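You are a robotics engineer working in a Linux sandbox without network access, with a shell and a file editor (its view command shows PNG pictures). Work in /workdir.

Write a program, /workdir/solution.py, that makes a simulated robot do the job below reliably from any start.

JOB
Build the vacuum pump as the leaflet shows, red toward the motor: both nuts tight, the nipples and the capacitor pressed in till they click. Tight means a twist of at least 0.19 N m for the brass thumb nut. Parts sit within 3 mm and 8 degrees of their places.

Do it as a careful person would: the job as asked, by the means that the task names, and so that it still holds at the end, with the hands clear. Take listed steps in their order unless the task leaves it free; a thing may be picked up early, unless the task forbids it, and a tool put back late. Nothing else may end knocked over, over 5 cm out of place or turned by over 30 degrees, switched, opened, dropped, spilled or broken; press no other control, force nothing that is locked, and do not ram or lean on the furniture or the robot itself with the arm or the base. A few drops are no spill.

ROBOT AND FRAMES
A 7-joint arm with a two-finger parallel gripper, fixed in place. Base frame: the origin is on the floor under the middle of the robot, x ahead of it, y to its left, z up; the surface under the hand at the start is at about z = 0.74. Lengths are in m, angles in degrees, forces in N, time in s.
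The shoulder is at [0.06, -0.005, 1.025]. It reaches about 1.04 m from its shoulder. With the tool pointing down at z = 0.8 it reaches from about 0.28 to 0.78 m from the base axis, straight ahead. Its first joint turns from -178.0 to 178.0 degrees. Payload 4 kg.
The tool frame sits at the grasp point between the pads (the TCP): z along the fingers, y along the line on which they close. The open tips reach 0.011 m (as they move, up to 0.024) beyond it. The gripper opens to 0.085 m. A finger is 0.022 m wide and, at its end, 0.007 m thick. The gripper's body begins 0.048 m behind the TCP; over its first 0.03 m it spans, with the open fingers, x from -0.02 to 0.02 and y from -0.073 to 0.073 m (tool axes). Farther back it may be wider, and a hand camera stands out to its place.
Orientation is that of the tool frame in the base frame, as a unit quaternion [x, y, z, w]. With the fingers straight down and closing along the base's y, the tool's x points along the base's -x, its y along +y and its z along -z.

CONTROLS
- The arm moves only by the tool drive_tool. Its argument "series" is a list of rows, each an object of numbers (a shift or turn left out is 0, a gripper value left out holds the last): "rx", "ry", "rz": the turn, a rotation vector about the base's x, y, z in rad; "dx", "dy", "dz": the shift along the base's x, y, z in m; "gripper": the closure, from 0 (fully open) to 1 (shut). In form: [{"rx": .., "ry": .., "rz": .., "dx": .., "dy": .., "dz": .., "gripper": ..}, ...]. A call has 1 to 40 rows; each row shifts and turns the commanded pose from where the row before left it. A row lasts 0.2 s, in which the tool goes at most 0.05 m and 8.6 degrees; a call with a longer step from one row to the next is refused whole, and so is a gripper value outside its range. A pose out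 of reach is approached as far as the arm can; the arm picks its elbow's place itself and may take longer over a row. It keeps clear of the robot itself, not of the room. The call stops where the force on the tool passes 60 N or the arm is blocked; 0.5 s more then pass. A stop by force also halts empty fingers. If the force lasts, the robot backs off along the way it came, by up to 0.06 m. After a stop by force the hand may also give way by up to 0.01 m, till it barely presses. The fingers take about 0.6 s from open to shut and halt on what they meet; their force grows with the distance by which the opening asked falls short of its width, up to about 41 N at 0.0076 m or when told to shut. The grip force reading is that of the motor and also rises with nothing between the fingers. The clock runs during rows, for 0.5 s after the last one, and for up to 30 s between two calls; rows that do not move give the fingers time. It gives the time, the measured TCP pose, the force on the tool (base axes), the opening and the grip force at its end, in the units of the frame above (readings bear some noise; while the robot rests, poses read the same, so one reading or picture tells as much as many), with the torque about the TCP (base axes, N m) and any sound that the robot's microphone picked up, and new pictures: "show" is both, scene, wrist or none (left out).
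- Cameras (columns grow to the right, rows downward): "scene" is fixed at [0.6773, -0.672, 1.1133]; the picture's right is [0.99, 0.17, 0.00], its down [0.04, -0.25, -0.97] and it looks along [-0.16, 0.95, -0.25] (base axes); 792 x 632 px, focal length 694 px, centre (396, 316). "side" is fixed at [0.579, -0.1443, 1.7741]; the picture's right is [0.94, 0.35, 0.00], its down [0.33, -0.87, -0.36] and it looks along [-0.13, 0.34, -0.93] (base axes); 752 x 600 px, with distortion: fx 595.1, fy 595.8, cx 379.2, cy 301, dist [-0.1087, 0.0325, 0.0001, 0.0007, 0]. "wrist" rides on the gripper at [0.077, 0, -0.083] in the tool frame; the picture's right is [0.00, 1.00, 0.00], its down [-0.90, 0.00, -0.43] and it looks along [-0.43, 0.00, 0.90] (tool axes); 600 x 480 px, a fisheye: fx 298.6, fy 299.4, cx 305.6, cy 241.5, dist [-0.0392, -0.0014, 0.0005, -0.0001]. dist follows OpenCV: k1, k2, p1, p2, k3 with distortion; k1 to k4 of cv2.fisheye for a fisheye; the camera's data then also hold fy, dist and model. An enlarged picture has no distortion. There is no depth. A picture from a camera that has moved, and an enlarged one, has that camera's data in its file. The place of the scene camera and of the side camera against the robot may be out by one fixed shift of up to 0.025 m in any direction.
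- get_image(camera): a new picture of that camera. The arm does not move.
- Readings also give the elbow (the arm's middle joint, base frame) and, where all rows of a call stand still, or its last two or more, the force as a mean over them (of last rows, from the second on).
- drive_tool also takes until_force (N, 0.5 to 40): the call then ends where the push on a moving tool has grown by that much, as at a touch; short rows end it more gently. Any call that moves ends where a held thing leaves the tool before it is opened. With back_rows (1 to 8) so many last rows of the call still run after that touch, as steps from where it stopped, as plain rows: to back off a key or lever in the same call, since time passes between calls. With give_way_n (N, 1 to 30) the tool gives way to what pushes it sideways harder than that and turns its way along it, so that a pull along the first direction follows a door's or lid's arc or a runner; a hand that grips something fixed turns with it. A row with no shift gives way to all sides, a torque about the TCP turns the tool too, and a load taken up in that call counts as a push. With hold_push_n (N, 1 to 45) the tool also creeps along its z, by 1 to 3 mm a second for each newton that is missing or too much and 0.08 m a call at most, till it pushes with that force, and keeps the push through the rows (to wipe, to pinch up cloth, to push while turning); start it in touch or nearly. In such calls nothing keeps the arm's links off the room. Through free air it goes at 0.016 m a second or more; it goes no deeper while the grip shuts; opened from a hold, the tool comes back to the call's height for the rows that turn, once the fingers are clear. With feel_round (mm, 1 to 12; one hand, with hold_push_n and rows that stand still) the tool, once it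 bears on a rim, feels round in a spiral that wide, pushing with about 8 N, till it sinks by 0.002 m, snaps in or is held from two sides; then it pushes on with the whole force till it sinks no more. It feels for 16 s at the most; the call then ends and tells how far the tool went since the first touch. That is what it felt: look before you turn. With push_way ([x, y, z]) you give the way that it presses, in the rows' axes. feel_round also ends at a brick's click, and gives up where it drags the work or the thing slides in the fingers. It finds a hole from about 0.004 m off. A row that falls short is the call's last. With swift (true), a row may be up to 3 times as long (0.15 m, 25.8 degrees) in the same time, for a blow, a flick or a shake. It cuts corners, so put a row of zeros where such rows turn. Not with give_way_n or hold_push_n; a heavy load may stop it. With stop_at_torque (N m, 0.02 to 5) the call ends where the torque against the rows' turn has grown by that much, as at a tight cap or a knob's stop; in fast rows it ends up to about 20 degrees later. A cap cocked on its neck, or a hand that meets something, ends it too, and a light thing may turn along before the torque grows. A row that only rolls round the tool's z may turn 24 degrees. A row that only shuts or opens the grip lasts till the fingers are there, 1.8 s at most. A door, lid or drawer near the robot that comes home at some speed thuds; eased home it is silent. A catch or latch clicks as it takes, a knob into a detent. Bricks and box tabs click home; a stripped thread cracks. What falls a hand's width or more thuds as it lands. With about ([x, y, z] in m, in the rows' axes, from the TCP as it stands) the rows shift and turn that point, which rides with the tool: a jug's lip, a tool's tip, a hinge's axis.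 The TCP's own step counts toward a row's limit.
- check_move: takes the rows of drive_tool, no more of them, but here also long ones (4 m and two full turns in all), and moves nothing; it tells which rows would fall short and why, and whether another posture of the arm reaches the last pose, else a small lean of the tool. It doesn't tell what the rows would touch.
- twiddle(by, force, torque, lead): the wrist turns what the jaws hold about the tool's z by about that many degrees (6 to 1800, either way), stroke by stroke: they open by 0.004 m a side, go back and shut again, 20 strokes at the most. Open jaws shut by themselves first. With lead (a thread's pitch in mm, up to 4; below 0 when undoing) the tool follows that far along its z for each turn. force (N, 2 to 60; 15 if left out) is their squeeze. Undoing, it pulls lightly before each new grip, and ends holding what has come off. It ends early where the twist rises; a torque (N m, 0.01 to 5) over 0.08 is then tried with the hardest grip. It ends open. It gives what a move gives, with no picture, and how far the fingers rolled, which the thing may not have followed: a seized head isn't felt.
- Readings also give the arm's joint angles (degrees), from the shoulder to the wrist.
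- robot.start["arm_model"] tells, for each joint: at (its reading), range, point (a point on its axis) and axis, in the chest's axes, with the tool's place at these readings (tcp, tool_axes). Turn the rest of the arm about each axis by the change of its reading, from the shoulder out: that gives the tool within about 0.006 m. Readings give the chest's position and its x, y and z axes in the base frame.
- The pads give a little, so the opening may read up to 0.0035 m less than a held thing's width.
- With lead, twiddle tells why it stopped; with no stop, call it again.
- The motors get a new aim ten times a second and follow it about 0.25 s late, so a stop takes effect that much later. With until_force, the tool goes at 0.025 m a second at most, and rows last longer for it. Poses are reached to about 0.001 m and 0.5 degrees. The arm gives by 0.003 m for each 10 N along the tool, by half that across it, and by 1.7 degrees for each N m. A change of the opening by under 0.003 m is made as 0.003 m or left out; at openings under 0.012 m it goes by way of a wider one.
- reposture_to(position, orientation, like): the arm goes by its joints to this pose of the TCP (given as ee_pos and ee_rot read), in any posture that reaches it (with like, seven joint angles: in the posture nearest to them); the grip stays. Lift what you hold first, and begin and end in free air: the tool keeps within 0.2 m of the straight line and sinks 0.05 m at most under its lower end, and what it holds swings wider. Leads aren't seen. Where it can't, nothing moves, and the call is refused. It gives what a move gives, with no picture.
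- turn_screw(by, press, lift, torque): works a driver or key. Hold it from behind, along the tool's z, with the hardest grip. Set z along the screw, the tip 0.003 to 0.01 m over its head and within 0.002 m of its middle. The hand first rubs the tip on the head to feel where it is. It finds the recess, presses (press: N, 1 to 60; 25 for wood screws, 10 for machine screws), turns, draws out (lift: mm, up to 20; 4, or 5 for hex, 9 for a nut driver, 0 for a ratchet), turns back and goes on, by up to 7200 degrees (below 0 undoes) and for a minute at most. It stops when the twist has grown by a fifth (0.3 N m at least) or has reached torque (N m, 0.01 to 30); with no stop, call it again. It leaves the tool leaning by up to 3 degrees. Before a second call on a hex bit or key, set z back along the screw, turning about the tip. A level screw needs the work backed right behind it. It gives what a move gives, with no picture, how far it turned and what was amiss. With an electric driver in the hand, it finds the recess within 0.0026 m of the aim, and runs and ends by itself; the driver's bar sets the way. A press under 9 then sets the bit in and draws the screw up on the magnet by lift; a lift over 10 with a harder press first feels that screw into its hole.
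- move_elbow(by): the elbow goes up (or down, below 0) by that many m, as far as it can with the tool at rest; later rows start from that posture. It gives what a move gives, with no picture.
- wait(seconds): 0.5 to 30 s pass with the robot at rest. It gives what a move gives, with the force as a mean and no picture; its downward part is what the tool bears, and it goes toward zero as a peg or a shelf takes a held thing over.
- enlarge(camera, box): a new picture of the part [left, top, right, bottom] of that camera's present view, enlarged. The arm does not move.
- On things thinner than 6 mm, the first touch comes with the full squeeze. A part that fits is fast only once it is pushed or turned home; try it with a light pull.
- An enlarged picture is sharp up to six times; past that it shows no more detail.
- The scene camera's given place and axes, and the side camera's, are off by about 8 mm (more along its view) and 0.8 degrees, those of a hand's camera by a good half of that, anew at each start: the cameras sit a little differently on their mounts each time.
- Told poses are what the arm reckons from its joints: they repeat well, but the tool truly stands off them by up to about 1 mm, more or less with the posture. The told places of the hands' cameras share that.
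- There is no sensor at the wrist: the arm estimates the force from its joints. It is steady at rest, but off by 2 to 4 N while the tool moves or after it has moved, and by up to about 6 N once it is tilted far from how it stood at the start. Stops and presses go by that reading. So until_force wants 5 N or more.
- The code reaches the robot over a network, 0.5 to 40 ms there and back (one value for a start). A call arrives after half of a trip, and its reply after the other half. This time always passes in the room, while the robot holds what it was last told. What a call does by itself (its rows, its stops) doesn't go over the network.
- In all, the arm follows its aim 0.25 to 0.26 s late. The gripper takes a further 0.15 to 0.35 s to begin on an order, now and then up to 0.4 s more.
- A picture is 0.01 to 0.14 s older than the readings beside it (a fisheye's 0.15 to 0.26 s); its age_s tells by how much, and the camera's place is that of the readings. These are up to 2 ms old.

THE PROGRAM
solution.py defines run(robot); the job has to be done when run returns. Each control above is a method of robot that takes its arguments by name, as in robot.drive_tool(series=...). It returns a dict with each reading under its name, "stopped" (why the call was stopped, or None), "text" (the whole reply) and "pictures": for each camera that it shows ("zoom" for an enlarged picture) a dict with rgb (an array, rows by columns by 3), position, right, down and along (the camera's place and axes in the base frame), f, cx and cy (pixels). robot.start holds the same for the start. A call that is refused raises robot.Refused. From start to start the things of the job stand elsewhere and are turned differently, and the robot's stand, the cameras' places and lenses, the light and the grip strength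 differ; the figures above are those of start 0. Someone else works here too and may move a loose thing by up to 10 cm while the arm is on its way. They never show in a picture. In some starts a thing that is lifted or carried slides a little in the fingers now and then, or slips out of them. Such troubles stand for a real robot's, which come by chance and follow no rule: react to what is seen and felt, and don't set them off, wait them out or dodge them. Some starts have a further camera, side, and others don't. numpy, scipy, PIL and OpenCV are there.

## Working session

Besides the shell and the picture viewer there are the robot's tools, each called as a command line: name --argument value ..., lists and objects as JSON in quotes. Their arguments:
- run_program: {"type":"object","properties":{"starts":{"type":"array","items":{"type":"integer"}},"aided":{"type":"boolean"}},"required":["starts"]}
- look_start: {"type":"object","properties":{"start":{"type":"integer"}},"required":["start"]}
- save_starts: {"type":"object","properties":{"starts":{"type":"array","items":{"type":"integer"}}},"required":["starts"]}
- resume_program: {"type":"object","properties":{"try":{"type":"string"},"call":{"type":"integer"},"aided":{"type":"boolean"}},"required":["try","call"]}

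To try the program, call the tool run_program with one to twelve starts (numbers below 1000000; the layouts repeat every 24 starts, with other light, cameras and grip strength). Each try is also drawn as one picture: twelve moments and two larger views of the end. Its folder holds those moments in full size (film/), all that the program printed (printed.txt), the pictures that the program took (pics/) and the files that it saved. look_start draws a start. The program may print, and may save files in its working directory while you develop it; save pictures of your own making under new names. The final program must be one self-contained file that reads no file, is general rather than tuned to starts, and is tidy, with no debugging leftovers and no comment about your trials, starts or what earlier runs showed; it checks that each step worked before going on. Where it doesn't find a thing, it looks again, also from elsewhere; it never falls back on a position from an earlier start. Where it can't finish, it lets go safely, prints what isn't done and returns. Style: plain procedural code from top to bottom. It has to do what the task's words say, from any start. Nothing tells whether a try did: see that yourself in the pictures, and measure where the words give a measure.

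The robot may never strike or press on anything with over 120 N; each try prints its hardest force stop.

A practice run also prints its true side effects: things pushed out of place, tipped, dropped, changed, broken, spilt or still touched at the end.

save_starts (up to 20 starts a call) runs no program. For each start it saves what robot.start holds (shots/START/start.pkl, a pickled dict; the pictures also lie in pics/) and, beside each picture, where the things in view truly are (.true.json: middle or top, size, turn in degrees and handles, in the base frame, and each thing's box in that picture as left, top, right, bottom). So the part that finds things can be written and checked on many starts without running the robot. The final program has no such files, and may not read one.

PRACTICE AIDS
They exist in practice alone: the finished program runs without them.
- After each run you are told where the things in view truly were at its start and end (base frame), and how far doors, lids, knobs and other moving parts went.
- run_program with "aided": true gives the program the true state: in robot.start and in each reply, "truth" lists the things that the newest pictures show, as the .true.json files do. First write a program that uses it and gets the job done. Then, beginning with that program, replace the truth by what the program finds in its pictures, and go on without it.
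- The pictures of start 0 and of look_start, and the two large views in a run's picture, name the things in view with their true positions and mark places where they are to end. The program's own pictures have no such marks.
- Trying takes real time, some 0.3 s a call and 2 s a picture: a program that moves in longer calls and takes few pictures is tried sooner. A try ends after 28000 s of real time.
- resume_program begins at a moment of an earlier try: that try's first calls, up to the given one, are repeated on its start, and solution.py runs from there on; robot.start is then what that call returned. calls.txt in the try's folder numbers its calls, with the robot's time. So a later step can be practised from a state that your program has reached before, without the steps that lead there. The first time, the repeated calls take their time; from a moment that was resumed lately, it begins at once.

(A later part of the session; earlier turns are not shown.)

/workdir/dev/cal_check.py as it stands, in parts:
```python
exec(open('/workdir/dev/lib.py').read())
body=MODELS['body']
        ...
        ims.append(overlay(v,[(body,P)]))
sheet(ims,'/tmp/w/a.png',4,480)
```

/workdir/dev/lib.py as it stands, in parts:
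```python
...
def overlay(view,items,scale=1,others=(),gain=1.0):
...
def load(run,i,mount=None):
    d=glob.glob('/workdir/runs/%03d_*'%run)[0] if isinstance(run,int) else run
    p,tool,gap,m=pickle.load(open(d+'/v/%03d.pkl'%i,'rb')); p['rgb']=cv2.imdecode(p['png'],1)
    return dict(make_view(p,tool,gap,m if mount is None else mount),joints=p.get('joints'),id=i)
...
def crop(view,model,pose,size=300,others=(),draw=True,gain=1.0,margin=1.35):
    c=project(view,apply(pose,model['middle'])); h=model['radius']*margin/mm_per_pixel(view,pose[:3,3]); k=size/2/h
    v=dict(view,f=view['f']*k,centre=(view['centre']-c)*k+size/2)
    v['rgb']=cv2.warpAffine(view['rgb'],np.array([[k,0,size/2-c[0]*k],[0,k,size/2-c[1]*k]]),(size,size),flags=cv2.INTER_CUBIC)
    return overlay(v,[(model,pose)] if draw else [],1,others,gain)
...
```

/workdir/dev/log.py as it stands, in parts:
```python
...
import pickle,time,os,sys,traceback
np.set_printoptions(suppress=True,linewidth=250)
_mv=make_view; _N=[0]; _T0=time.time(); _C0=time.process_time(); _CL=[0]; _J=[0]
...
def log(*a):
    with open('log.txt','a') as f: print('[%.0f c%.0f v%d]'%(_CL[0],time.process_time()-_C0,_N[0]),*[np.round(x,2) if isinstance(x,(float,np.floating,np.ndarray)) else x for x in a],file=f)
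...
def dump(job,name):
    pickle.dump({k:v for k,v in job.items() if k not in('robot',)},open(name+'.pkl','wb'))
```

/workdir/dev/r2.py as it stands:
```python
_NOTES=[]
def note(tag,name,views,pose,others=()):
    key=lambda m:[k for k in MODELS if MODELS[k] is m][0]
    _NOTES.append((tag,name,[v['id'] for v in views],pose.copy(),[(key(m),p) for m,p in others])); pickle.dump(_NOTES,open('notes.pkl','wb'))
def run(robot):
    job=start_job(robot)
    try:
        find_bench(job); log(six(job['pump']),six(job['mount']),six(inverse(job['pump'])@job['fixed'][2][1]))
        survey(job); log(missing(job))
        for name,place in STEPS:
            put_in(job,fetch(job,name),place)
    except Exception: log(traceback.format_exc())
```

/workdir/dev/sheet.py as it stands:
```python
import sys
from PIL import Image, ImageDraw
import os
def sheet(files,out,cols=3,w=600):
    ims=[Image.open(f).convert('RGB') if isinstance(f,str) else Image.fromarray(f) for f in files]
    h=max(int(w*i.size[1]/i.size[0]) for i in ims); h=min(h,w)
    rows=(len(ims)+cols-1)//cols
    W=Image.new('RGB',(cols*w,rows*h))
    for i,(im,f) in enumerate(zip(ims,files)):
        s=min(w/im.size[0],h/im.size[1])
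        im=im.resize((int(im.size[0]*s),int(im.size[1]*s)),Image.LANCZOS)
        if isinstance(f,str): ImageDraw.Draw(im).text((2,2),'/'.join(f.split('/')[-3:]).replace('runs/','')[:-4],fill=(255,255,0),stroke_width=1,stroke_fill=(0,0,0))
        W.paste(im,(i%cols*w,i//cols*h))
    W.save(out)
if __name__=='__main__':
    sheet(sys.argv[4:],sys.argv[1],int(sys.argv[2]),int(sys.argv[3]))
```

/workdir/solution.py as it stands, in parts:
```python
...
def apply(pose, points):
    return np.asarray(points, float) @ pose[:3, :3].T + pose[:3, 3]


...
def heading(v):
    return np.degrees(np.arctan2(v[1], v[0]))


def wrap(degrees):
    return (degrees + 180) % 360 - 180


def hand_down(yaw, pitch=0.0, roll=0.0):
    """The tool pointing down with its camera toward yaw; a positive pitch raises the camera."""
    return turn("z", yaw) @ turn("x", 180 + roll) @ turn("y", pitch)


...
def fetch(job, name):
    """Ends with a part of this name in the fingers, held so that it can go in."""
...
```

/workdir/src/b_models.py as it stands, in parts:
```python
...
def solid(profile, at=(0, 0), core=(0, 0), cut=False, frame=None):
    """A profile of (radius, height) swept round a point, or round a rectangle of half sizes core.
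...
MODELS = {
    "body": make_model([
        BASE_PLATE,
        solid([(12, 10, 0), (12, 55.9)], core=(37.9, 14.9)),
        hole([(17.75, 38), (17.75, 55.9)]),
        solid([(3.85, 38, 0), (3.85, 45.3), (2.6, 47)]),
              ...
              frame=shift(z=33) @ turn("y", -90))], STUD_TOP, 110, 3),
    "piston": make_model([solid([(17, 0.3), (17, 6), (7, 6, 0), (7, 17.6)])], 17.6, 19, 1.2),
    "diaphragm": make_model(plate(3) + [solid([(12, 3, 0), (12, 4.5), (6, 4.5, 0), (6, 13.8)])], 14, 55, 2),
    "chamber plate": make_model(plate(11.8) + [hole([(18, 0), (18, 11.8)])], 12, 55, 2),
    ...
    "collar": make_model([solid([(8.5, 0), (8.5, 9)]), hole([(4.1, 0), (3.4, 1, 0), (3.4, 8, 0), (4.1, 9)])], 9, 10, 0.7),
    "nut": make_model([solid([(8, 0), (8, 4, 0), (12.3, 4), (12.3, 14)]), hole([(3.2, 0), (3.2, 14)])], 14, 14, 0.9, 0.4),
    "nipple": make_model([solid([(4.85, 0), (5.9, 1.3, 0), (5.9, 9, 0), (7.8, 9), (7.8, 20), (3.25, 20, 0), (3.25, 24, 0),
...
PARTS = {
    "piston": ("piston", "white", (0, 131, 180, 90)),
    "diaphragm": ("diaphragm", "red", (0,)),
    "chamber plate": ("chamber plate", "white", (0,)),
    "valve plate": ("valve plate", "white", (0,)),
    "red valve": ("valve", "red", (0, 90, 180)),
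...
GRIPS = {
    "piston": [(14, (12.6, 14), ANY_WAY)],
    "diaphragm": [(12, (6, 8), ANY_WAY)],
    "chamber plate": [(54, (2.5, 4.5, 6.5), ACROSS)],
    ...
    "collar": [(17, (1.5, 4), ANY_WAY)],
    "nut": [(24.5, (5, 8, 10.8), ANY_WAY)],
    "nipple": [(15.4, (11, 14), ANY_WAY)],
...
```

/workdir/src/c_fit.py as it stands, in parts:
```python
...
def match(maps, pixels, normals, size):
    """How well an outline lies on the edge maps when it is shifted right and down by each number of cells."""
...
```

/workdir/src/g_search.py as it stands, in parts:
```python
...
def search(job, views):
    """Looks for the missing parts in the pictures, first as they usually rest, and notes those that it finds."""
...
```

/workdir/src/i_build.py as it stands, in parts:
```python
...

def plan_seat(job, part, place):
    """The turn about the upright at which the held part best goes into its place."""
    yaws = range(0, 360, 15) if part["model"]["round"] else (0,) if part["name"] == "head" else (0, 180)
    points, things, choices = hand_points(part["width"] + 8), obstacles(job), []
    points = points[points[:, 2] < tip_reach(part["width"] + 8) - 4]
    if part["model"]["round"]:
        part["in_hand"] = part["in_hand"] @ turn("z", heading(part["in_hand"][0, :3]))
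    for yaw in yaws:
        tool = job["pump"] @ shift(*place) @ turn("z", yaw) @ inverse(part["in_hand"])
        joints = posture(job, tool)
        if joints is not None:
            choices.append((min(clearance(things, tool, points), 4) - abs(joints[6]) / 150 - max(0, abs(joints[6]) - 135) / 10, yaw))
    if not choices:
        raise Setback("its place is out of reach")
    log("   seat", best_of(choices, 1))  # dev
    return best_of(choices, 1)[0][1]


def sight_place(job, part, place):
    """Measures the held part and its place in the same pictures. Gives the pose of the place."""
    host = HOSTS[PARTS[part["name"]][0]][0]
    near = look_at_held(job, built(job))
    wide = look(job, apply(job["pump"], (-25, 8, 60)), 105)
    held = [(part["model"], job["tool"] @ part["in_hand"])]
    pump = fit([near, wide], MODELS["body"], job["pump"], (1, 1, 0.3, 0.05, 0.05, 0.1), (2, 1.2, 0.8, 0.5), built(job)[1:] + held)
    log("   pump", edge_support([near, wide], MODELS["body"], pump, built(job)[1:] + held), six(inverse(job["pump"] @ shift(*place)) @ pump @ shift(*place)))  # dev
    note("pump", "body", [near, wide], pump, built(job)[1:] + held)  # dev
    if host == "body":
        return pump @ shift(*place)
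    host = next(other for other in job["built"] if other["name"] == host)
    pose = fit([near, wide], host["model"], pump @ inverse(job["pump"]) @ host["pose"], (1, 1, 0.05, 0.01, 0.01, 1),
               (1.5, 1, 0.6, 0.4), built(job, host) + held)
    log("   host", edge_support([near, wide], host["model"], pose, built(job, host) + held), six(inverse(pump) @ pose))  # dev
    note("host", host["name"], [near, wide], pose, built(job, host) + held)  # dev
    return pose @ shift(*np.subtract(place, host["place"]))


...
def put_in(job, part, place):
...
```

```bash
cd /workdir; cat runs/011_start4/log.txt | sed 's/  */ /g'
```

```text
[56 c3 v12] [529.49 278.2 750.04 0. 0. -45.05] [ 0.19 -0.34 3.76 -0.02 0.12 0.16] [-16.89 172.38 -4.78 0.02 -0.01 -0.19]
[82 c15 v24] []
[101 c16 v26] close piston [(np.float64(0.92), 0)]
[101 c16 v26] take piston [-10. -78. 9.] tilt 0 slant 0 (14, 26)
[105 c16 v27] hover 0.91 [-0.09 -0.12 0. ]
[108 c16 v27] at grip [-0.48 0.49 0.16 0.05 -0.21 -0.02] [-1.6 0.5 0.7]
[109 c16 v27] gap 14.0 14
[110 c16 v27] seat [(np.float64(1.1004621663386478), 90)]
[112 c17 v28] held 0.51 [-0.06 0.01 0. -0.02 0.02 0.02]
[112 c17 v28] held 0.59 [-0.81 -0.15 1.22 0.05 -0.48 0. ]
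[112 c17 v28] held 0.59 [-0.82 -0.15 1.23 0.05 -0.49 0.03]
[112 c17 v29] pump 0.81 [ 0.49 -0.1 -0.05 0.04 0. -0.06]
[114 c17 v29] settle [-0.17 -0.15 -0.15 -0.29 0.06 -0.1 ]
[116 c17 v29] STOP stopped in row 4: the force on the tool changed by as much as was asked; the commanded pose now lies on the row's line, as far along as the tool got | None [-0.2 2.6 2.2]
[116 c17 v29] down [ 0.31 -0.46 18.85 -0.29 -0.06 0.1 ] [-0.2 2.6 2.2]
[119 c17 v30] inspect 0.51 [ 0.39 0.03 0.9 0.04 -0.09 -0. ]
[127 c17 v32] close diaphragm [(np.float64(0.97), 0)]
[127 c17 v32] take diaphragm [-408. -29. 7.] tilt 0 slant 0 (12, 24)
[132 c18 v33] hover 0.92 [0.02 0.07 0. ]
[135 c18 v33] at grip [ 0.66 -1.05 -0.08 0.22 -0.39 0.17] [-1.6 1.3 1.2]
[136 c18 v33] gap 14.0 12
[138 c18 v33] Traceback (most recent call last):
 File "solution.py", line 1438, in run
 put_in(job,fetch(job,name),place)
 ~~~~~^^^^^^^^^^
 File "solution.py", line 1291, in fetch
 take(job, part, *grip)
 ~~~~^^^^^^^^^^^^^^^^^^
 File "solution.py", line 1194, in take
 raise Setback("the fingers did not close on it")
<run_path>.Setback: the fingers did not close on it
```

```bash
cd /workdir && cat > dev/notes.py <<'E'
exec(open('/workdir/dev/lib.py').read())
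# usage: notes.py run regex [size cols] ; draws noted fits
import re
d=glob.glob('/workdir/runs/'+sys.argv[1])[0]; size=int(sys.argv[3]) if len(sys.argv)>3 else 400; cols=int(sys.argv[4]) if len(sys.argv)>4 else 4
ims=[]
for tag,name,ids,pose,others in pickle.load(open(d+'/notes.pkl','rb')):
    for i in ids:
        if re.search(sys.argv[2],'%s %s v%d.'%(tag,name,i)):
            v=load(d,i); m=MODELS[PARTS[name][0] if name in PARTS else name]; o=[(MODELS[k],p) for k,p in others]
            im=overlay(v,[(m,pose)],1,o) if tag in('pump','host') else crop(v,m,pose,size,o,margin=1.1 if m['radius']>30 else 1.5)
            cv2.putText(im,'%s %s %d'%(tag,name,i),(3,14),0,.5,(0,255,255)); ims.append(im)
sheet(ims[:30],'/tmp/w/a.png',cols,size)
E
cat > dev/rep.py <<'E'
import sys,glob,re
# usage: rep.py run t0 t1
for b in open(glob.glob('/workdir/runs/'+sys.argv[1])[0]+'/replies.txt').read().split('\n\n'):
    m=re.search(r'clock: ([\d.]+)',b)
    if m and float(sys.argv[2])<=float(m.group(1))<=float(sys.argv[3]):
        print(' '.join(l for l in b.split('\n') if not re.match('ee_rot|chest|elbow|mean force'+('' if len(sys.argv)>4 else '|joint'),l)).replace('finger_','').replace('clock: ','').replace('ee_pos: ','').replace('ft_','').replace(', ',' '))
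E
python3 dev/rep.py 011* 107 137; python3 dev/notes.py 011* . 400 4
```

```text
107.5 [0.4672 0.2292 0.7867] force: [-1.6 0.5 0.7] torque: [-0.04 -0.38 0.06] gap: 0.0255 force: 0.0
108.6 [0.4671 0.2291 0.7876] force: [-1.6 1.1 1.9] torque: [-0.1 -0.39 -0.02] gap: 0.014 force: 32.5
109.7 [0.4669 0.2293 0.8228] force: [-1.4 2.7 -0.3] torque: [-0.41 -0.15 -0.17] gap: 0.014 force: 32.4
111.5 [0.5289 0.2777 0.8535] force: [-0.4 2.2 1.3] torque: [-0.28 -0.05 0.12] gap: 0.014 force: 32.8
112.5 [0.5285 0.2776 0.8533] force: [-0.4 2.5 1.5] torque: [-0.26 -0.03 0.08] gap: 0.014 force: 32.4
114.3 [0.5293 0.2776 0.846] force: [-0.4 2.5 1.4] torque: [-0.29 -0.08 0.21] gap: 0.014 force: 32.1
115.6 [0.5299 0.2776 0.8447] force: [-0.2 2.6 2.2] torque: [-0.42 -0.04 0.23] gap: 0.014 force: 31.9 stopped in row 4: the force on the tool changed by as much as was asked; the commanded pose now lies on the row's line as far along as the tool got 
116.7 [0.5297 0.2775 0.8478] force: [-1.2 2.6 5.8] torque: [-0.38 -0.2 0.16] gap: 0.0224 force: 0.0
118.1 [0.5288 0.2771 0.8776] force: [-0.6 2.2 0.8] torque: [-0.29 0.0 -0.09] gap: 0.0224 force: 0.0
119.1 [0.5288 0.2772 0.8776] force: [-0.8 2.0 0.7] torque: [-0.26 -0.03 -0.09] gap: 0.0224 force: 0.0
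122.4 [0.2646 0.4531 0.8635] force: [0.7 1.6 -0.1] torque: [-0.04 0.23 0.12] gap: 0.0224 force: 0.0
123.4 [0.2656 0.4533 0.8633] force: [0.8 1.0 -0.1] torque: [0.0 0.21 0.12] gap: 0.0224 force: 0.0
126.0 [0.1312 0.4919 0.8629] force: [1.4 2.2 -0.2] torque: [-0.32 0.07 0.13] gap: 0.0224 force: 0.0
127.1 [0.1313 0.4918 0.8632] force: [1.2 2.3 -0.3] torque: [-0.34 0.05 0.12] gap: 0.0224 force: 0.1
128.1 [0.1314 0.4918 0.8631] force: [1.1 2.3 -0.3] torque: [-0.32 0.05 0.12] gap: 0.0224 force: 0.1
131.2 [0.22 0.5457 0.8206] force: [0.6 1.9 -0.2] torque: [-0.32 0.04 -0.06] gap: 0.0224 force: 0.1
132.3 [0.2197 0.5458 0.8205] force: [0.9 2.0 -0.3] torque: [-0.27 0.12 -0.06] gap: 0.0224 force: 0.0
134.7 [0.2197 0.5458 0.7805] force: [-1.6 1.3 1.2] torque: [-0.09 -0.27 0.02] gap: 0.0224 force: 0.1
135.8 [0.2196 0.5458 0.7806] force: [-1.9 1.5 -0.6] torque: [-0.07 -0.39 -0.11] gap: 0.014 force: 43.2
136.9 [0.2197 0.5457 0.7806] force: [-1.8 1.4 -0.5] torque: [-0.09 -0.38 -0.1] gap: 0.0244 force: 0.0
```

View /tmp/w/a.png

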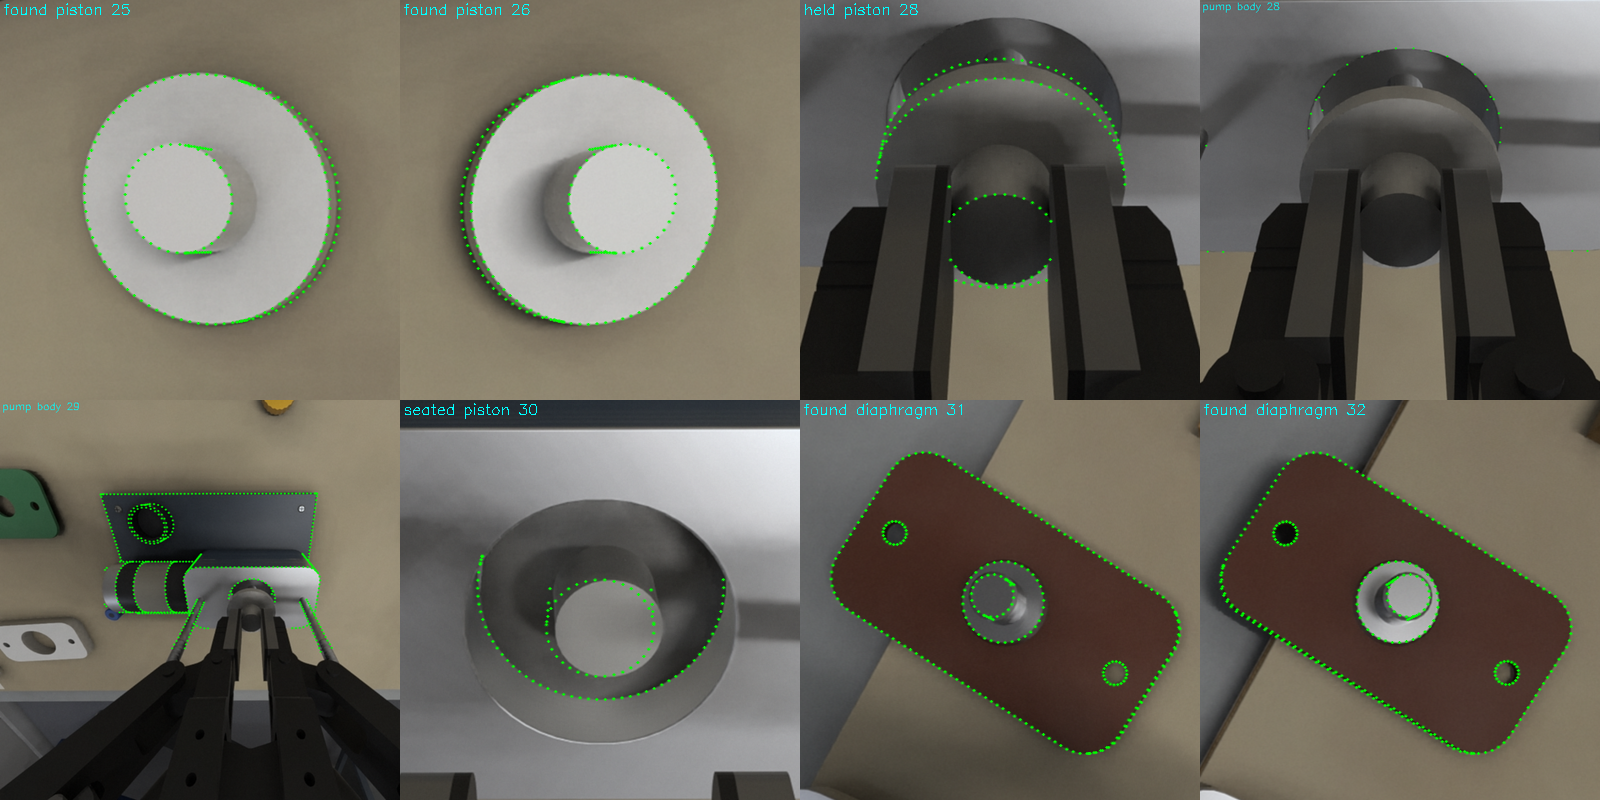

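```bash
cd /workdir && python3 - <<'E'
s=open('src/b_models.py').read()
s=s.replace("solid([(17, 0.3), (17, 6), (7, 6, 0), (7, 17.6)])","solid([(15, 0), (17, 2), (17, 6), (7, 6, 0), (7, 18)])], 18, 19, 1.2),#").replace("#], 17.6, 19, 1.2),","")
s=s.replace("(6, 4.5, 0), (6, 13.8)","(7, 4.5, 0), (7, 13, 0), (6, 14)").replace('"diaphragm": [(12,','"diaphragm": [(14,').replace("(12.6, 14)","(13, 14.5)")
s=s.replace("(8, 4, 0), (12.3, 4), (12.3, 14)","(8, 7, 0), (12.3, 7), (12.3, 14)").replace("(24.5, (5, 8, 10.8)","(24.5, (6, 8.5, 10.8)")
open('src/b_models.py','w').write(s)
s=open('src/i_build.py').read()
a=s.index('def plan_seat'); b=s.index('def sight_place')
s=s[:a]+'''def upright_hand(job, name, place):
    """The hand's turn over a place, in the pump's frame: it closes across the row of studs, or beside the motor."""
    hands = [hand_down(yaw) for yaw in ((90, 270) if name == "capacitor" else (0, 180))]
    outward = heading(apply(job["pump"], place) - job["shoulder"])
    return min(hands, key=lambda hand: abs(wrap(heading((job["pump"] @ hand)[:3, 0]) - outward)))


def plan_seat(job, part, place):
    """The turn about the upright at which the held part goes into its place."""
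    yaw = heading((upright_hand(job, part["name"], place) @ part["in_hand"])[:3, 0])
    return yaw if part["model"]["round"] else 0 if part["name"] == "head" else 180 * round(yaw / 180)


'''+s[b:]
open('src/i_build.py','w').write(s)
s=open('dev/r2.py').read()
s=s.replace('''            put_in(job,fetch(job,name),place)
''','''            dump(job,'job%d'%len(job['built'])); log('STEP',len(job['built']),name)
            put_in(job,fetch(job,name),place)
''')
open('dev/r2.py','w').write(s)
s=open('dev/log.py').read()
s=s.replace('''    pickle.dump({k:v for k,v in job.items() if k not in('robot',)},open(name+'.pkl','wb'))''','''    for p in job['loose']+job['built']: p.pop('views',0)
    pickle.dump({k:v for k,v in job.items() if k not in('robot',)},open(name+'.pkl','wb'))''')
s=s.replace("np.set_printoptions(suppress=True,linewidth=250)","np.set_printoptions(suppress=True,linewidth=250,legacy='1.25')")
open('dev/log.py','w').write(s)
E
cat > dev/show.sh <<'E'
cat /workdir/runs/$1/log.txt | sed 's/  */ /g; s/; the commanded pose now lies.*got//; s/stopped in row//; s/the force on the tool changed by as much as was asked/force/; s/ c[0-9]* v/ v/; s/\[ /[/g; s/ \]/]/g'
E
chmod +x dev/show.sh; cat src/*.py dev/log.py dev/r2.py > solution.py; python3 -c "import solution"
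```

```text
(no output)
```

run_program --starts '[4]'

```text
start 4: the program ran to its end; ended at 1139 s after 524 calls; force stops 0; side effects: none; picture: runs/012_start4/film.png
truly, at the start (base frame, m): piston middle [0.467, 0.23, 0.759], turned 139.0 degrees; diaphragm middle [0.221, 0.546, 0.757], turned 132.0 degrees; chamber plate middle [0.296, 0.395, 0.756], turned -41.0 degrees; valve plate middle [0.167, 0.461, 0.755], turned 140.0 degrees; red valve middle [0.359, 0.252, 0.757], turned 123.0 degrees; blue valve middle [0.395, 0.353, 0.757], turned 20.0 degrees; pump gasket middle [0.42, 0.479, 0.759], turned -45.0 degrees; pump head middle [0.715, 0.183, 0.76], turned 138.0 degrees; steel collar middle [0.484, 0.102, 0.754], turned -3.0 degrees; steel collar middle [0.668, -0.008, 0.754], turned 140.0 degrees; brass thumb nut middle [0.641, 0.362, 0.757], turned -178.0 degrees; brass thumb nut middle [0.6, 0.023, 0.757], turned -175.0 degrees; red hose nipple middle [0.752, 0.081, 0.758], turned -40.0 degrees; blue hose nipple middle [0.636, -0.041, 0.758], turned 121.0 degrees; motor capacitor middle [0.627, 0.077, 0.762], turned 62.0 degrees; pump body middle [0.515, 0.313, 0.809], turned -45.0 degrees
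truly, at the end (base frame, m): piston middle [0.53, 0.278, 0.797], turned 62.0 degrees; diaphragm middle [0.53, 0.279, 0.813], turned -45.0 degrees; chamber plate middle [0.53, 0.278, 0.815], turned 135.0 degrees; valve plate middle [0.53, 0.278, 0.826], turned -45.0 degrees; red valve middle [0.521, 0.287, 0.832], turned 34.0 degrees; blue valve middle [0.539, 0.269, 0.832], turned -25.0 degrees; pump gasket middle [0.529, 0.278, 0.832], turned 135.0 degrees; pump head middle [0.529, 0.278, 0.844], turned -45.0 degrees; steel collar middle [0.502, 0.305, 0.851], turned -66.0 degrees; steel collar middle [0.558, 0.25, 0.851], turned 97.0 degrees; brass thumb nut middle [0.502, 0.306, 0.862], turned 87.0 degrees; brass thumb nut middle [0.557, 0.25, 0.862], turned 95.0 degrees; red hose nipple middle [0.521, 0.287, 0.863], turned -121.0 degrees; blue hose nipple middle [0.538, 0.27, 0.863], turned 180.0 degrees; motor capacitor middle [0.507, 0.374, 0.785], turned -23.0 degrees; pump body middle [0.516, 0.313, 0.809], turned -45.0 degrees
```

```bash
cd /workdir; sh dev/show.sh 012_start4
```

```text
[56 v12] [529.57 278.09 750.17 0. 0. -45.05] [0.16 -0.36 3.63 -0.03 0.14 0.16] [-16.87 172.39 -4.77 0.02 -0. -0.14]
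[81 v24] []
[81 v24] STEP 0 piston
[98 v26] close piston [(0.92, 0)]
[98 v26] take piston [-10. -78. 8.] tilt 0 slant 0 (14, 26)
[102 v27] hover 0.95 [0.09 -0.08 0.04]
[105 v27] at grip [-0.97 -0.34 1.12 -0.11 -0.1 0.15] [1.5 1.7 1.5]
[106 v27] gap 14.0 14
[112 v28] held 0.79 [-0.65 0.19 -0. -0.02 0.01 0.02]
[112 v28] held 0.74 [-0.45 0.19 -0.35 -0.14 -0.27 -0.]
[112 v29] pump 0.83 [0.27 -0.13 0.04 0.04 -0.03 -0.02]
[114 v29] settle [0.09 0.64 0.77 -0.18 -0.19 -0.03]
[115 v29] settle [0.23 -0.49 1.57 -0.18 -0.19 -0.03]
[116 v29] settle [-0.05 0.07 1.47 -0.14 -0.09 -0.03]
[117 v29] down [0.3 -0.77 5.13 -0.01 -0.16 0.03] [0.2 2.1 0.6]
[121 v30] inspect 0.9 [-0.11 0.02 6.02 0.04 0.46 0.01]
[121 v30] STEP 1 diaphragm
[130 v32] close diaphragm [(0.97, 0)]
[130 v32] take diaphragm [-408. -29. 7.] tilt 0 slant 0 (14, 26)
[136 v33] hover 0.94 [-0.09 0.11 -0.03]
[138 v33] at grip [0.2 -0.73 1.1 0.11 -0.09 -0.08] [0.9 1. 2.4]
[139 v33] gap 14.0 14
[151 v34] held 0.86 [-0.45 0.23 0.01 0.01 0.05 -0.09]
[151 v34] held 0.79 [-0.61 0.27 0.46 0.19 0.15 -0.13]
[151 v35] pump 0.73 [0.14 -0.07 -0.04 -0.01 -0.02 -0.1]
[152 v35] settle [-0.78 0.64 1.53 -0.02 -0.03 0.37]
[153 v35] settle [0.28 0.15 1.02 0.08 -0.07 0.22]
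[154 v35] settle [0.28 0.71 1.62 -0.02 -0.03 0.22]
[156 v35] settle [-0.44 -0.84 0.73 0.02 0.07 0.22]
[161 v35] STOP  22: force | None [0.3 1.4 2.1]
[161 v35] down [-0.05 0.46 0.88 0.08 0.07 -0.37] [0.3 1.4 2.1]
[164 v36] inspect 0.84 [-0.12 0.66 1.11 0.24 0.43 0.13]
[164 v36] STEP 2 chamber plate
[172 v38] close chamber plate [(1.03, 0)]
[172 v38] take chamber plate [-248. -83. 6.] tilt 0 slant 0 (54, 66)
[178 v39] hover 0.98 [0.28 0.08 -0.05]
[181 v39] at grip [-0.06 1.23 0.15 -0.07 0.1 -0.29] [-0.8 1. 1.9]
[182 v39] gap 54.0 54
[190 v40] held 0.92 [0.45 -0.35 0.02 0.04 0.14 -0.07]
[190 v40] held 0.9 [0.19 -0.4 0.57 0.54 -0.08 -0.15]
[190 v41] pump 0.6 [0.24 0.05 0.07 0.01 -0.03 -0.11]
[191 v41] settle [-0.03 -0.86 1.61 -0.22 0.14 -0.33]
[192 v41] settle [-0.3 0.27 0.91 -0.12 0.1 -0.33]
[194 v41] settle [0.12 -0.44 1.41 -0.22 0.14 -0.33]
[195 v41] settle [0.05 0.2 1.41 -0.12 0.1 -0.33]
[200 v41] STOP  21: force | None [-1.3 1.3 2.6]
[200 v41] down [0.23 -0.24 0.89 -0.12 -0.1 0.33] [-1.3 1.3 2.6]
[203 v42] inspect 0.92 [0.37 -0.35 1.06 0.07 0.31 0.2]
[203 v42] STEP 3 valve plate
[213 v44] close valve plate [(0.97, 0)]
[213 v44] take valve plate [-386. -127. 5.] tilt 0 slant 0 (54, 66)
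[219 v45] hover 0.94 [0.25 0.1 -0.07]
[221 v45] at grip [-0.18 0.25 -0.19 0.03 -0.28 0.12] [-1.7 2.2 0.5]
[222 v45] gap 53.5 54
[234 v46] held 0.86 [0.08 0.46 0.02 0.02 0.18 0.31]
[234 v46] held 0.83 [-0.1 0.45 0.47 0.14 0.14 0.28]
[234 v47] pump 0.6 [0.29 -0.03 0.15 0. -0.04 -0.08]
[235 v47] settle [0.29 -0.12 0.52 0.15 0.24 0.08]
[236 v47] settle [0.22 -0.19 -0.28 -0.26 0.15 0.08]
[240 v47] down [0.24 0.45 0.98 -0.05 -0.07 0.02] [0.1 1.3 2.7]
[244 v48] inspect 0.89 [0.27 0.08 0.55 0. 0.16 -0.]
[244 v48] STEP 4 red valve
[252 v50] close red valve [(0.96, 0)]
[252 v50] take red valve [-103. -139. 8.] tilt 0 slant 0 (15, 27)
[255 v51] hover 0.93 [0.05 0.27 0.01]
[258 v51] at grip [0.25 0.89 0.28 0.02 -0.1 0.34] [1.2 2. 1.5]
[259 v51] gap 14.8 15
[264 v52] held 0.81 [-0.74 0.17 -0. 0.03 -0.08 -0.01]
[264 v52] held 0.83 [-1.48 0.15 1.14 0.25 -0.32 0.]
[264 v53] pump 0.78 [0.24 -0.09 -0.02 -0.01 -0.06 -0.05]
[264 v53] host 0.89 [0.18 0.39 71.54 0. 0.16 0.01]
[266 v53] settle [0.16 -0.25 0.16 0.07 0.08 -0.07]
[267 v53] down [0.22 -0.01 -1.36 0. 0.04 0.07] [-0.5 0.5 1.]
[270 v54] inspect 0.83 [0.04 0.34 -1.55 -0.46 -0.06 0.01]
[270 v54] STEP 5 blue valve
[277 v56] close blue valve [(0.89, 0)]
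[277 v56] take blue valve [-148. -42. 7.] tilt 0 slant 0 (15, 27)
[283 v57] hover 0.93 [-0.38 -0.03 0.02]
[285 v57] at grip [1.15 0.3 -0.01 0.11 -0.34 0.14] [1.2 2.4 0.6]
[286 v57] gap 14.8 15
[291 v58] held 0.87 [0.1 0.02 0. 0.02 -0.04 -0.02]
[291 v58] held 0.82 [-0.12 0.01 0.33 0.07 -0.39 0.]
[291 v59] pump 0.79 [0.31 -0.3 0.09 0.02 0. -0.01]
[291 v59] host 0.9 [0.8 0.4 71.53 0. 0.16 -0.03]
[293 v59] settle [0.68 0.28 -0.27 -0.07 -0.04 0.06]
[294 v59] settle [0.74 -0.78 -0.67 -0.07 -0.04 0.06]
[296 v59] settle [-0.81 0.08 0.14 -0.07 -0.04 0.06]
[297 v59] settle [0.18 0.64 -0.67 -0.07 -0.04 0.06]
[298 v59] down [-0.08 -0.4 0.16 0.04 0.09 -0.06] [-0.1 1.4 1.]
[301 v60] inspect 0.92 [0.25 -0.13 -0.53 0.06 0.46 0.02]
[301 v60] STEP 6 gasket
[310 v62] close gasket [(0.97, 0)]
[310 v62] take gasket [-220. 65. 9.] tilt 0 slant 0 (54, 66)
[317 v63] hover 0.97 [0.01 0.19 0.05]
[319 v63] at grip [-0.96 -0.07 0.67 0.28 -0.15 -0.05] [0.6 1.3 1.8]
[320 v63] gap 54.0 54
[328 v64] held 0.86 [0.03 -0.22 0.01 -0.01 0.13 -0.13]
[328 v64] held 0.81 [-0.25 -0.23 0.52 -0.08 -0.11 -0.14]
[328 v65] pump 0.58 [0.25 -0.08 0.24 0. -0.02 -0.1]
[329 v65] settle [0.78 0.21 -0.36 0.09 -0.02 -0.21]
[330 v65] settle [0. 0.28 -0.55 0.09 -0.02 -0.21]
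[333 v65] down [-0.21 0.1 2.95 0.09 0.01 0.21] [0. 1.3 1.5]
[336 v66] inspect 0.83 [-0.03 -0.11 0.7 0.02 -0.04 -0.14]
[336 v66] STEP 7 head
[344 v68] close head [(0.94, 0)]
[344 v68] take head [198. 64. 11.] tilt 0 slant 0 (54, 66)
[349 v69] hover 0.88 [-0.12 -0.05 -0.01]
[352 v69] at grip [0.23 0.07 -1.04 -0.06 -0.43 -0.29] [-0.1 2. 0.7]
[354 v69] gap 53.5 54
[362 v70] held 0.91 [0.68 0.06 -0.01 0.01 -0.22 0.04]
[362 v70] held 0.86 [0.78 0.06 -0.21 0.02 -0.4 0.06]
[362 v71] pump 0.73 [-0.12 -0.07 0.58 -0. 0.04 0.05]
[363 v71] settle [-0.61 0.05 -1.21 0.3 -0.17 -0.01]
[364 v71] settle [0.24 0.33 -1.02 0.3 -0.17 -0.01]
[365 v71] settle [-0.6 -0.38 -1.01 0.3 -0.17 -0.01]
[366 v71] settle [-0.04 0.62 -1.21 0.3 -0.17 -0.01]
[369 v71] down [-0.19 0.26 -0.29 0. -0.3 -0.03] [0.9 1.2 -0.5]
[373 v72] inspect 0.85 [-0.04 0.26 0.33 -0.03 -0.17 -0.06]
[373 v72] STEP 8 collar
[383 v74] close collar [(0.95, 0)]
[383 v74] take collar [92. -157. 4.] tilt 0 slant 0 (17, 29)
[387 v75] hover 0.86 [-0. -0.2 0.03]
[389 v75] at grip [0.71 0.73 -0.56 0.03 -0.22 0.16] [0.4 2.4 0.6]
[390 v75] gap 15.7 17
[397 v76] held 0.9 [-0.22 -0.13 -0. 0.01 -0.07 0.]
[397 v76] held 0.83 [-0.12 -0.13 -0.15 0.1 -0.21 -0.]
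[397 v77] pump 0.81 [0.05 -0.14 0.26 0.02 -0.03 -0.01]
[399 v77] settle [0.88 0.14 -0.47 -0.06 -0.25 -0.14]
[400 v77] settle [0.53 -0.21 0.03 -0.06 -0.25 -0.14]
[401 v77] settle [-0.18 0.35 -0.07 0.04 -0.29 -0.14]
[402 v77] settle [0.31 -0.42 -0.37 -0.06 -0.25 -0.14]
[404 v77] down [0.25 -0.21 1.27 -0.03 0.29 0.14] [-0.1 1.4 5.4]
[408 v78] inspect 0.84 [0.42 -0.53 1.25 0.01 0.3 -0.]
[408 v78] STEP 9 collar
[416 v80] close collar [(0.94, 0)]
[416 v80] take collar [300. -104. 5.] tilt 0 slant 0 (17, 29)
[421 v81] hover 0.88 [0.27 -0.23 0.03]
[423 v81] at grip [0.81 0.54 -0.52 0.11 0.01 -0.14] [0.7 2. 1.4]
[424 v81] gap 16.8 17
[429 v82] held 0.97 [0.29 0.19 -0.01 0.01 -0.04 0.03]
[429 v82] held 0.9 [0.91 0.18 -0.85 0.29 0.05 -0.]
[429 v83] pump 0.79 [0.38 -0.16 0.28 0.03 0.03 0.03]
[430 v83] settle [1.26 0.18 -0.69 -0.24 0.02 -0.07]
[432 v83] settle [-0.01 -0.1 -0.59 -0.24 0.02 -0.07]
[434 v83] down [0.08 0.78 0.99 0.02 -0.24 0.07] [-0.3 2.7 2.9]
[437 v84] inspect 0.88 [0.49 -0.25 1.09 -0.03 0.18 0.]
[437 v84] STEP 10 nut
[445 v86] close nut [(0.82, 0)]
[445 v86] take nut [19. 138. 7.] tilt 0 slant 0 (24.5, 36.5)
[450 v87] hover 0.77 [-0.16 0.24 0.]
[452 v87] at grip [0.19 0.83 -1.27 -0.23 -0. -0.15] [-0.9 0.4 0.4]
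[453 v87] gap 24.1 24.5
[458 v88] held 0.63 [0.09 -0.24 -0. 0.01 -0.01 -0.01]
[458 v88] held 0.58 [1.32 -0.28 -1.4 0.38 1.19 -0.01]
[458 v89] pump 0.75 [0.16 -0.17 0.56 0.01 -0.02 -0.01]
[459 v89] settle [1.64 0.36 -1.45 0.13 0.02 0.1]
[460 v89] settle [-0.05 -0.06 -1.75 0.13 0.02 0.1]
[462 v89] STOP  6: force | None [-1.4 0.6 0.5]
[462 v89] down [0.03 -0.08 6.65 0.13 -0.02 -0.1] [-1.4 0.6 0.5]
[522 v89] twiddle [0.38 0.4 4.85 0.32 0.73 -119.86] {'mean force': [-0.33, 1.58, 0.11], 'fingers rolled': 840.0, 'strokes': 6}
[592 v89] twiddle [0.64 0.72 4.36 1.26 -0.07 -119.75] {'mean force': [-0.06, 0.73, 0.17], 'fingers rolled': 900.0, 'strokes': 6}
[653 v89] STOP the twist at the wrist rose to the torque asked for | None [-1.1 0.9 2.9]
[653 v89] twiddle [0.23 0.16 2.95 0.2 -0.47 84.7] {'mean force': [-0.95, 0.87, 2.89], 'fingers rolled': 424.0, 'strokes': 6}
[656 v90] inspect 0.79 [0.02 0.15 1.39 0.11 0.05 0.]
[656 v90] STEP 11 nut
[678 v92] close nut [(0.82, 0)]
[678 v92] take nut [230. -131. 7.] tilt 0 slant 0 (24.5, 36.5)
[687 v93] hover 0.74 [0.08 -0.25 0.01]
[690 v93] at grip [-0.32 -0.68 -0.07 -0. -0.11 -0.06] [-1.2 1.2 2.1]
[691 v93] gap 24.1 24.5
[696 v94] held 0.64 [-0.07 0.16 -0. 0.01 -0.01 -0.01]
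[696 v94] held 0.56 [2.42 0.15 -2.77 0.34 2.12 -0.04]
[696 v95] pump 0.71 [0.29 0.01 0.23 0. 0.02 0.06]
[697 v95] settle [-0.41 0.52 0.02 0.11 0.08 0.03]
[698 v95] settle [0.01 -0.47 -0.18 0.11 0.08 0.03]
[700 v95] settle [-0.06 -0.25 0.02 0.11 0.08 0.03]
[701 v95] STOP  6: force | None [-1.3 2.4 2.5]
[701 v95] down [0.04 -0.09 6.68 0.08 0.11 -0.03] [-1.3 2.4 2.5]
[763 v95] twiddle [-0.24 -0.14 4.48 0.06 0.35 -119.83] {'mean force': [-0.31, 1.43, 1.43], 'fingers rolled': 840.0, 'strokes': 6}
[833 v95] twiddle [-0.29 -0.1 1.28 0.01 0.47 -120.07] {'mean force': [0.15, 1.75, 2.02], 'fingers rolled': 900.0, 'strokes': 6}
[884 v95] STOP the twist at the wrist rose to the torque asked for | None [-0.9 1.9 -0.2]
[884 v95] twiddle [-0.17 0.1 0.78 0.63 0.61 21.68] {'mean force': [-0.81, 1.92, -0.15], 'fingers rolled': 424.0, 'strokes': 5}
[887 v96] inspect 0.74 [0.06 -0.05 0.75 -0.13 0.07 -0.]
[887 v96] STEP 12 red nipple
[894 v98] close red nipple [(0.79, 90)]
[894 v98] take red nipple [297. 20. 8.] tilt 90 slant 45 (15.4, 27.4)
[904 v99] hover 0.78 [0.04 -0.35 0.02]
[907 v99] at grip [1.44 -1.08 -1.52 -0.09 0.03 -0.17] [1.1 1.1 -0.5]
[908 v99] gap 15.7 15.4
[914 v100] held 0.89 [0.53 0.18 -0. -0.01 -0.02 2.86]
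[914 v100] held 0.83 [1.19 0.23 -0.92 -0.73 -0.8 1.59]
[918 v100] put down [120.26 10.33 1.29 0.27 0.06 152.06] [-0.7 2.1 1.5]
[930 v102] close red nipple [(0.87, 0)]
[930 v102] take red nipple [120. 10. 17.] tilt 0 slant 0 (15.4, 27.4)
[934 v103] hover 0.83 [0.19 -0.16 0.01]
[936 v103] at grip [0.23 0.73 -1.95 0.15 -0.1 -0.24] [0.6 0.6 2.9]
[937 v103] gap 16.0 15.4
[954 v104] held 0.76 [-0.54 0.71 -0. 0.09 -0.01 -0.06]
[954 v104] held 0.74 [-0.19 0.34 -0.51 2. -0.4 0.04]
[954 v105] pump 0.78 [0.46 0.13 0.26 0.01 -0.03 0.02]
[954 v105] host 0.85 [-0.51 0.02 83.31 -0.03 -0.17 -0.32]
[956 v105] settle [-0.13 0.08 0.02 0.17 -0.2 0.13]
[957 v105] down [-0.21 -0.23 2.08 0.22 0.09 -0.12] [-2.2 -0.2 5.4]
[959 v105] press [-0.04 -0.32 1.08 0.29 -0.38 -0.13] [-6.5 -2.8 24.4] {"joints allow a turn about the tool's z of": [140.0, -290.0], 'heard': 'snap'}
[964 v106] inspect 0.82 [0.13 -0.04 2.31 -0.06 0.19 0.]
[964 v106] STEP 13 blue nipple
[973 v108] close blue nipple [(0.89, 90)]
[973 v108] take blue nipple [301. -150. 8.] tilt 90 slant 35 (15.4, 27.4)
[979 v109] hover 0.85 [-0.32 0.69 0.03]
[982 v109] at grip [0.67 -0.35 1.26 0.1 0.04 0.07] [-1. -0.2 1.9]
[983 v109] gap 15.7 15.4
[994 v110] held 0.93 [0.88 0.6 0. -0. 0.01 -0.57]
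[994 v110] held 0.85 [1.69 0.61 -0.96 -0.14 0.38 -0.45]
[997 v110] put down [119.72 -49.43 0.08 0.04 0.07 122.85] [-2. 2. 4.2]
[1018 v112] close blue nipple [(0.93, 0)]
[1018 v112] take blue nipple [119. -50. 16.] tilt 0 slant 0 (15.4, 27.4)
[1028 v113] hover 0.84 [0.22 -0.16 0.01]
[1031 v113] at grip [1.08 -0.24 0.59 -0.1 -0.02 0.19] [0.1 2.4 0.8]
[1032 v113] gap 16.0 15.4
[1037 v114] held 0.82 [-0.37 0.03 -0. 0.02 0.01 0.]
[1037 v114] held 0.7 [0.47 -0.02 -1.24 0.36 -0.78 0.01]
[1037 v115] pump 0.79 [0.21 0.3 0.1 0.03 -0. -0.01]
[1037 v115] host 0.79 [-0.42 -0.01 83.29 -0.03 -0.17 -0.15]
[1039 v115] settle [-0.23 -0.62 1.28 0.01 -0.1 -0.04]
[1040 v115] settle [-0.3 -0.4 0.88 0.11 -0.15 -0.04]
[1041 v115] settle [0.54 -0.41 0.98 0.11 -0.15 -0.04]
[1042 v115] settle [0.48 -0.48 0.58 0.11 -0.15 -0.04]
[1044 v115] down [0.06 -0.01 1.23 0.18 -0.02 0.04] [-1.2 0.5 6.]
[1046 v115] press [0.07 0.21 -1.38 0.13 -0.28 0.04] [-5.6 -2.8 22.6] {"joints allow a turn about the tool's z of": [270.0, -110.0], 'heard': 'snap'}
[1050 v116] inspect 0.76 [0.11 0.26 2.35 -0.1 0.19 0.]
[1050 v116] STEP 14 capacitor
[1059 v118] close capacitor [(0.94, 90)]
[1059 v118] take capacitor [212. -72. 13.] tilt 90 slant 45 (25, 37)
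[1086 v119] hover 0.86 [-0.02 -0.21 0.]
[1088 v119] at grip [-0.03 -0.34 0.64 0.28 -0.09 0.12] [-0.3 -0.4 1.8]
[1090 v119] gap 24.9 25
[1098 v120] held 0.95 [-0.86 -0.16 0.01 0. -0.04 -0.36]
[1098 v120] held 0.88 [-1.01 -0.17 0.2 0.1 0.08 -0.23]
[1101 v120] put down [119.77 -49.66 1.35 -0.09 0.45 -176.88] [-2.4 0.6 2.6]
[1112 v122] close capacitor [(0.72, 0)]
[1112 v122] take capacitor [120. -50. 22.] tilt 0 slant 0 (25, 37)
[1116 v123] hover 0.79 [0.09 0.09 0.03]
[1118 v123] at grip [0.04 -0.6 -0.99 -0.05 0.08 -0.04] [-0.4 1.3 2.4]
[1120 v123] gap 24.9 25
[1125 v124] held 0.87 [-0.37 -0.21 -0.01 0.1 -0.02 -0.07]
[1125 v124] held 0.92 [0.21 -0.25 -0.87 0.31 -0.15 0.]
[1125 v125] pump 0.61 [-0.14 0.13 -0.13 0.01 0.03 0.05]
[1127 v125] settle [0.27 -0.88 -1.22 0.39 -0.09 -0.03]
[1128 v125] settle [0.62 0.04 -0.91 0.39 -0.09 -0.03]
[1129 v125] settle [-0.65 -0.39 -0.62 0.39 -0.09 -0.03]
[1130 v125] settle [0.48 0.32 -0.71 0.39 -0.09 -0.03]
[1132 v125] STOP  6: force | None [-0.4 3.7 -1.8]
[1132 v125] down [0.14 -1.23 8.72 -0.24 -0.04 0.14] [-0.4 3.7 -1.8]
[1135 v125] press [-0.05 -1.54 2.02 -0.65 -0.07 0.14] [-6.5 2.9 22.6] {"joints allow a turn about the tool's z of": [220.0, -200.0], 'heard': 'snap'}
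[1139 v126] inspect 0.75 [-0.46 0.24 1.16 -0.62 -0.25 -0.]
```

```bash
cd /workdir && python3 - <<'E'
import os
t0=os.path.getmtime('runs/012_start4/v/001.pkl')
print([(i,c,round(os.path.getmtime('runs/012_start4/v/%03d.pkl'%i)-t0)) for i,c in ((12,56),(24,81),(30,121),(42,203),(60,301),(72,373),(84,437),(89,458),(90,656),(95,696),(96,887),(106,964),(116,1050),(126,1139))])
E
python3 dev/rep.py 012* 461 655 j; python3 dev/rep.py 012* 957 962;  python3 dev/rep.py 012* 319 322; python3 dev/rep.py 012* 1059 1087 j | cut -c1-250; ls runs/012_start4 runs/012_start4/film; python3 dev/notes.py 012* 'seated' 380 5
```

```text
[(12, 56, 36), (24, 81, 54), (30, 121, 96), (42, 203, 183), (60, 301, 272), (72, 373, 347), (84, 437, 425), (89, 458, 454), (90, 656, 1332), (95, 696, 1361), (96, 887, 2008), (106, 964, 2100), (116, 1050, 2196), (126, 1139, 2333)]
462.3 [0.5021 0.3052 0.8927] force: [-1.4 0.6 0.5] torque: [0.0 -0.22 -0.03] gap: 0.0241 force: 45.0 joint angles: [50.8 40.4 28.8 81.0 -20.3 63.8 -64.0] joints allow a turn about the tool's z of: [140.0 -290.0] stopped in row 6: the force on the tool changed by as much as was asked; the commanded pose now lies on the row's line as far along as the tool got 
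522.4 [0.5021 0.3051 0.8909] force: [-0.4 2.0 0.0] torque: [-0.26 -0.18 -0.06] gap: 0.0356 force: 0.1 joint angles: [58.4 43.2 43.6 82.6 -31.6 66.1 -175.0] fingers rolled: 840.0 strokes: 6 
592.5 [0.5022 0.3056 0.8904] force: [-0.2 0.7 0.3] torque: [-0.02 0.01 0.03] gap: 0.0356 force: 0.0 joint angles: [59.3 43.5 44.1 82.5 -31.1 65.8 -175.5] fingers rolled: 900.0 strokes: 6 
652.8 [0.5022 0.3055 0.889] force: [-1.1 0.9 2.9] torque: [-0.09 -0.16 -0.02] gap: 0.0364 force: 0.1 joint angles: [29.2 39.0 -9.5 81.1 7.3 60.0 -0.7] fingers rolled: 424.0 strokes: 6 stopped: the twist at the wrist rose to the torque asked for 
654.0 [0.5021 0.3055 0.889] force: [-1.0 0.9 3.0] torque: [-0.08 -0.15 -0.02] gap: 0.0325 force: 0.1 joint angles: [29.2 39.0 -9.5 81.1 7.3 60.0 -0.7] joints allow a turn about the tool's z of: [220.0 -210.0]
957.0 [0.5211 0.2868 0.8846] force: [-2.2 -0.2 5.4] torque: [-0.26 0.27 -0.04] gap: 0.016 force: 33.9
959.0 [0.5211 0.2866 0.8836] force: [-6.5 -2.8 24.4] torque: [-0.33 0.44 0.02] gap: 0.0157 force: 33.3 heard: snap 
961.4 [0.521 0.2865 0.8836] force: [0.0 2.0 0.4] torque: [-0.29 0.18 0.01] gap: 0.0235 force: 0.1
319.0 [0.4208 0.4788 0.7762] force: [0.6 1.3 1.8] torque: [-0.14 0.01 -0.02] gap: 0.0661 force: 0.1
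320.1 [0.4211 0.4788 0.7771] force: [0.7 1.3 1.1] torque: [-0.15 -0.04 -0.13] gap: 0.054 force: 3.0
321.4 [0.421 0.4792 0.8124] force: [0.9 1.4 1.1] torque: [-0.08 0.07 -0.02] gap: 0.054 force: 2.7
1059.4 [0.5423 0.1369 0.8679] force: [-0.1 0.9 0.2] torque: [-0.05 -0.15 -0.02] gap: 0.0235 force: 0.0 joint angles: [6.9 27.5 -15.2 117.1 -134.9 -16.0 127.9]
1060.7 [0.5423 0.1369 0.8679] force: [-0.2 0.9 0.5] torque: [-0.07 -0.14 -0.02] gap: 0.0375 force: 0.1 joint angles: [6.9 27.5 -15.2 117.1 -134.9 -16.0 127.9] joints allow a turn about the tool's z of: [340.0 -70.0]
1066.3 [0.5652 0.067 0.8126] force: [-1.9 1.4 0.8] torque: [-0.27 -0.21 -0.15] gap: 0.0375 force: 0.0 joint angles: [-50.9 105.1 -111.4 108.2 -87.9 -77.5 175.6] out of reach approached as far as the arm can: row 23 (row 23: joint 7 at its end (1 is a
1067.2 [0.5651 0.0672 0.8128] force: [-1.3 1.4 0.6] torque: [-0.19 -0.11 -0.13] gap: 0.0375 force: 0.1 joint angles: [-51.8 102.9 -108.7 108.2 -89.3 -74.5 175.6] out of reach approached as far as the arm can: row 1
1070.2 [0.565 0.0672 0.8734] force: [2.0 2.0 -0.3] torque: [-0.16 0.2 -0.01] gap: 0.0375 force: 0.0 joint angles: [-50.7 96.0 -113.0 106.5 -95.8 -76.5 173.8] joints allow a turn about the tool's z of: [360.0 0.0]
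1080.0 [0.5294 0.062 1.1106] force: [0.5 2.8 0.2] torque: [-0.3 0.18 -0.23] gap: 0.0375 force: 0.0 joint angles: [9.3 4.4 2.6 95.4 -1.2 55.2 2.1]
1085.0 [0.6033 0.0419 0.806] force: [1.2 1.0 2.4] torque: [-0.33 0.32 0.13] gap: 0.0375 force: 0.1 joint angles: [-41.9 54.3 -36.4 107.8 -52.2 18.5 125.0] joints allow a turn about the tool's z of: [320.0 -160.0]
1086.0 [0.6033 0.0421 0.8063] force: [1.2 1.1 2.6] torque: [-0.36 0.33 0.13] gap: 0.0375 force: 0.1 joint angles: [-41.8 54.2 -36.4 107.8 -52.2 18.5 125.0]
runs/012_start4:
calls.txt
film
film.png
job0.pkl
job1.pkl
job10.pkl
job11.pkl
job12.pkl
job13.pkl
job14.pkl
job2.pkl
job3.pkl
job4.pkl
job5.pkl
job6.pkl
job7.pkl
job8.pkl
job9.pkl
log.txt
notes.pkl
pics
printed.txt
replies.txt
solution.py
v

runs/012_start4/film:
00_0s.png
01_27s.png
02_64s.png
03_100s.png
04_149s.png
05_191s.png
06_277s.png
07_344s.png
08_522s.png
09_763s.png
10_1036s.png
11_1139s.png
```

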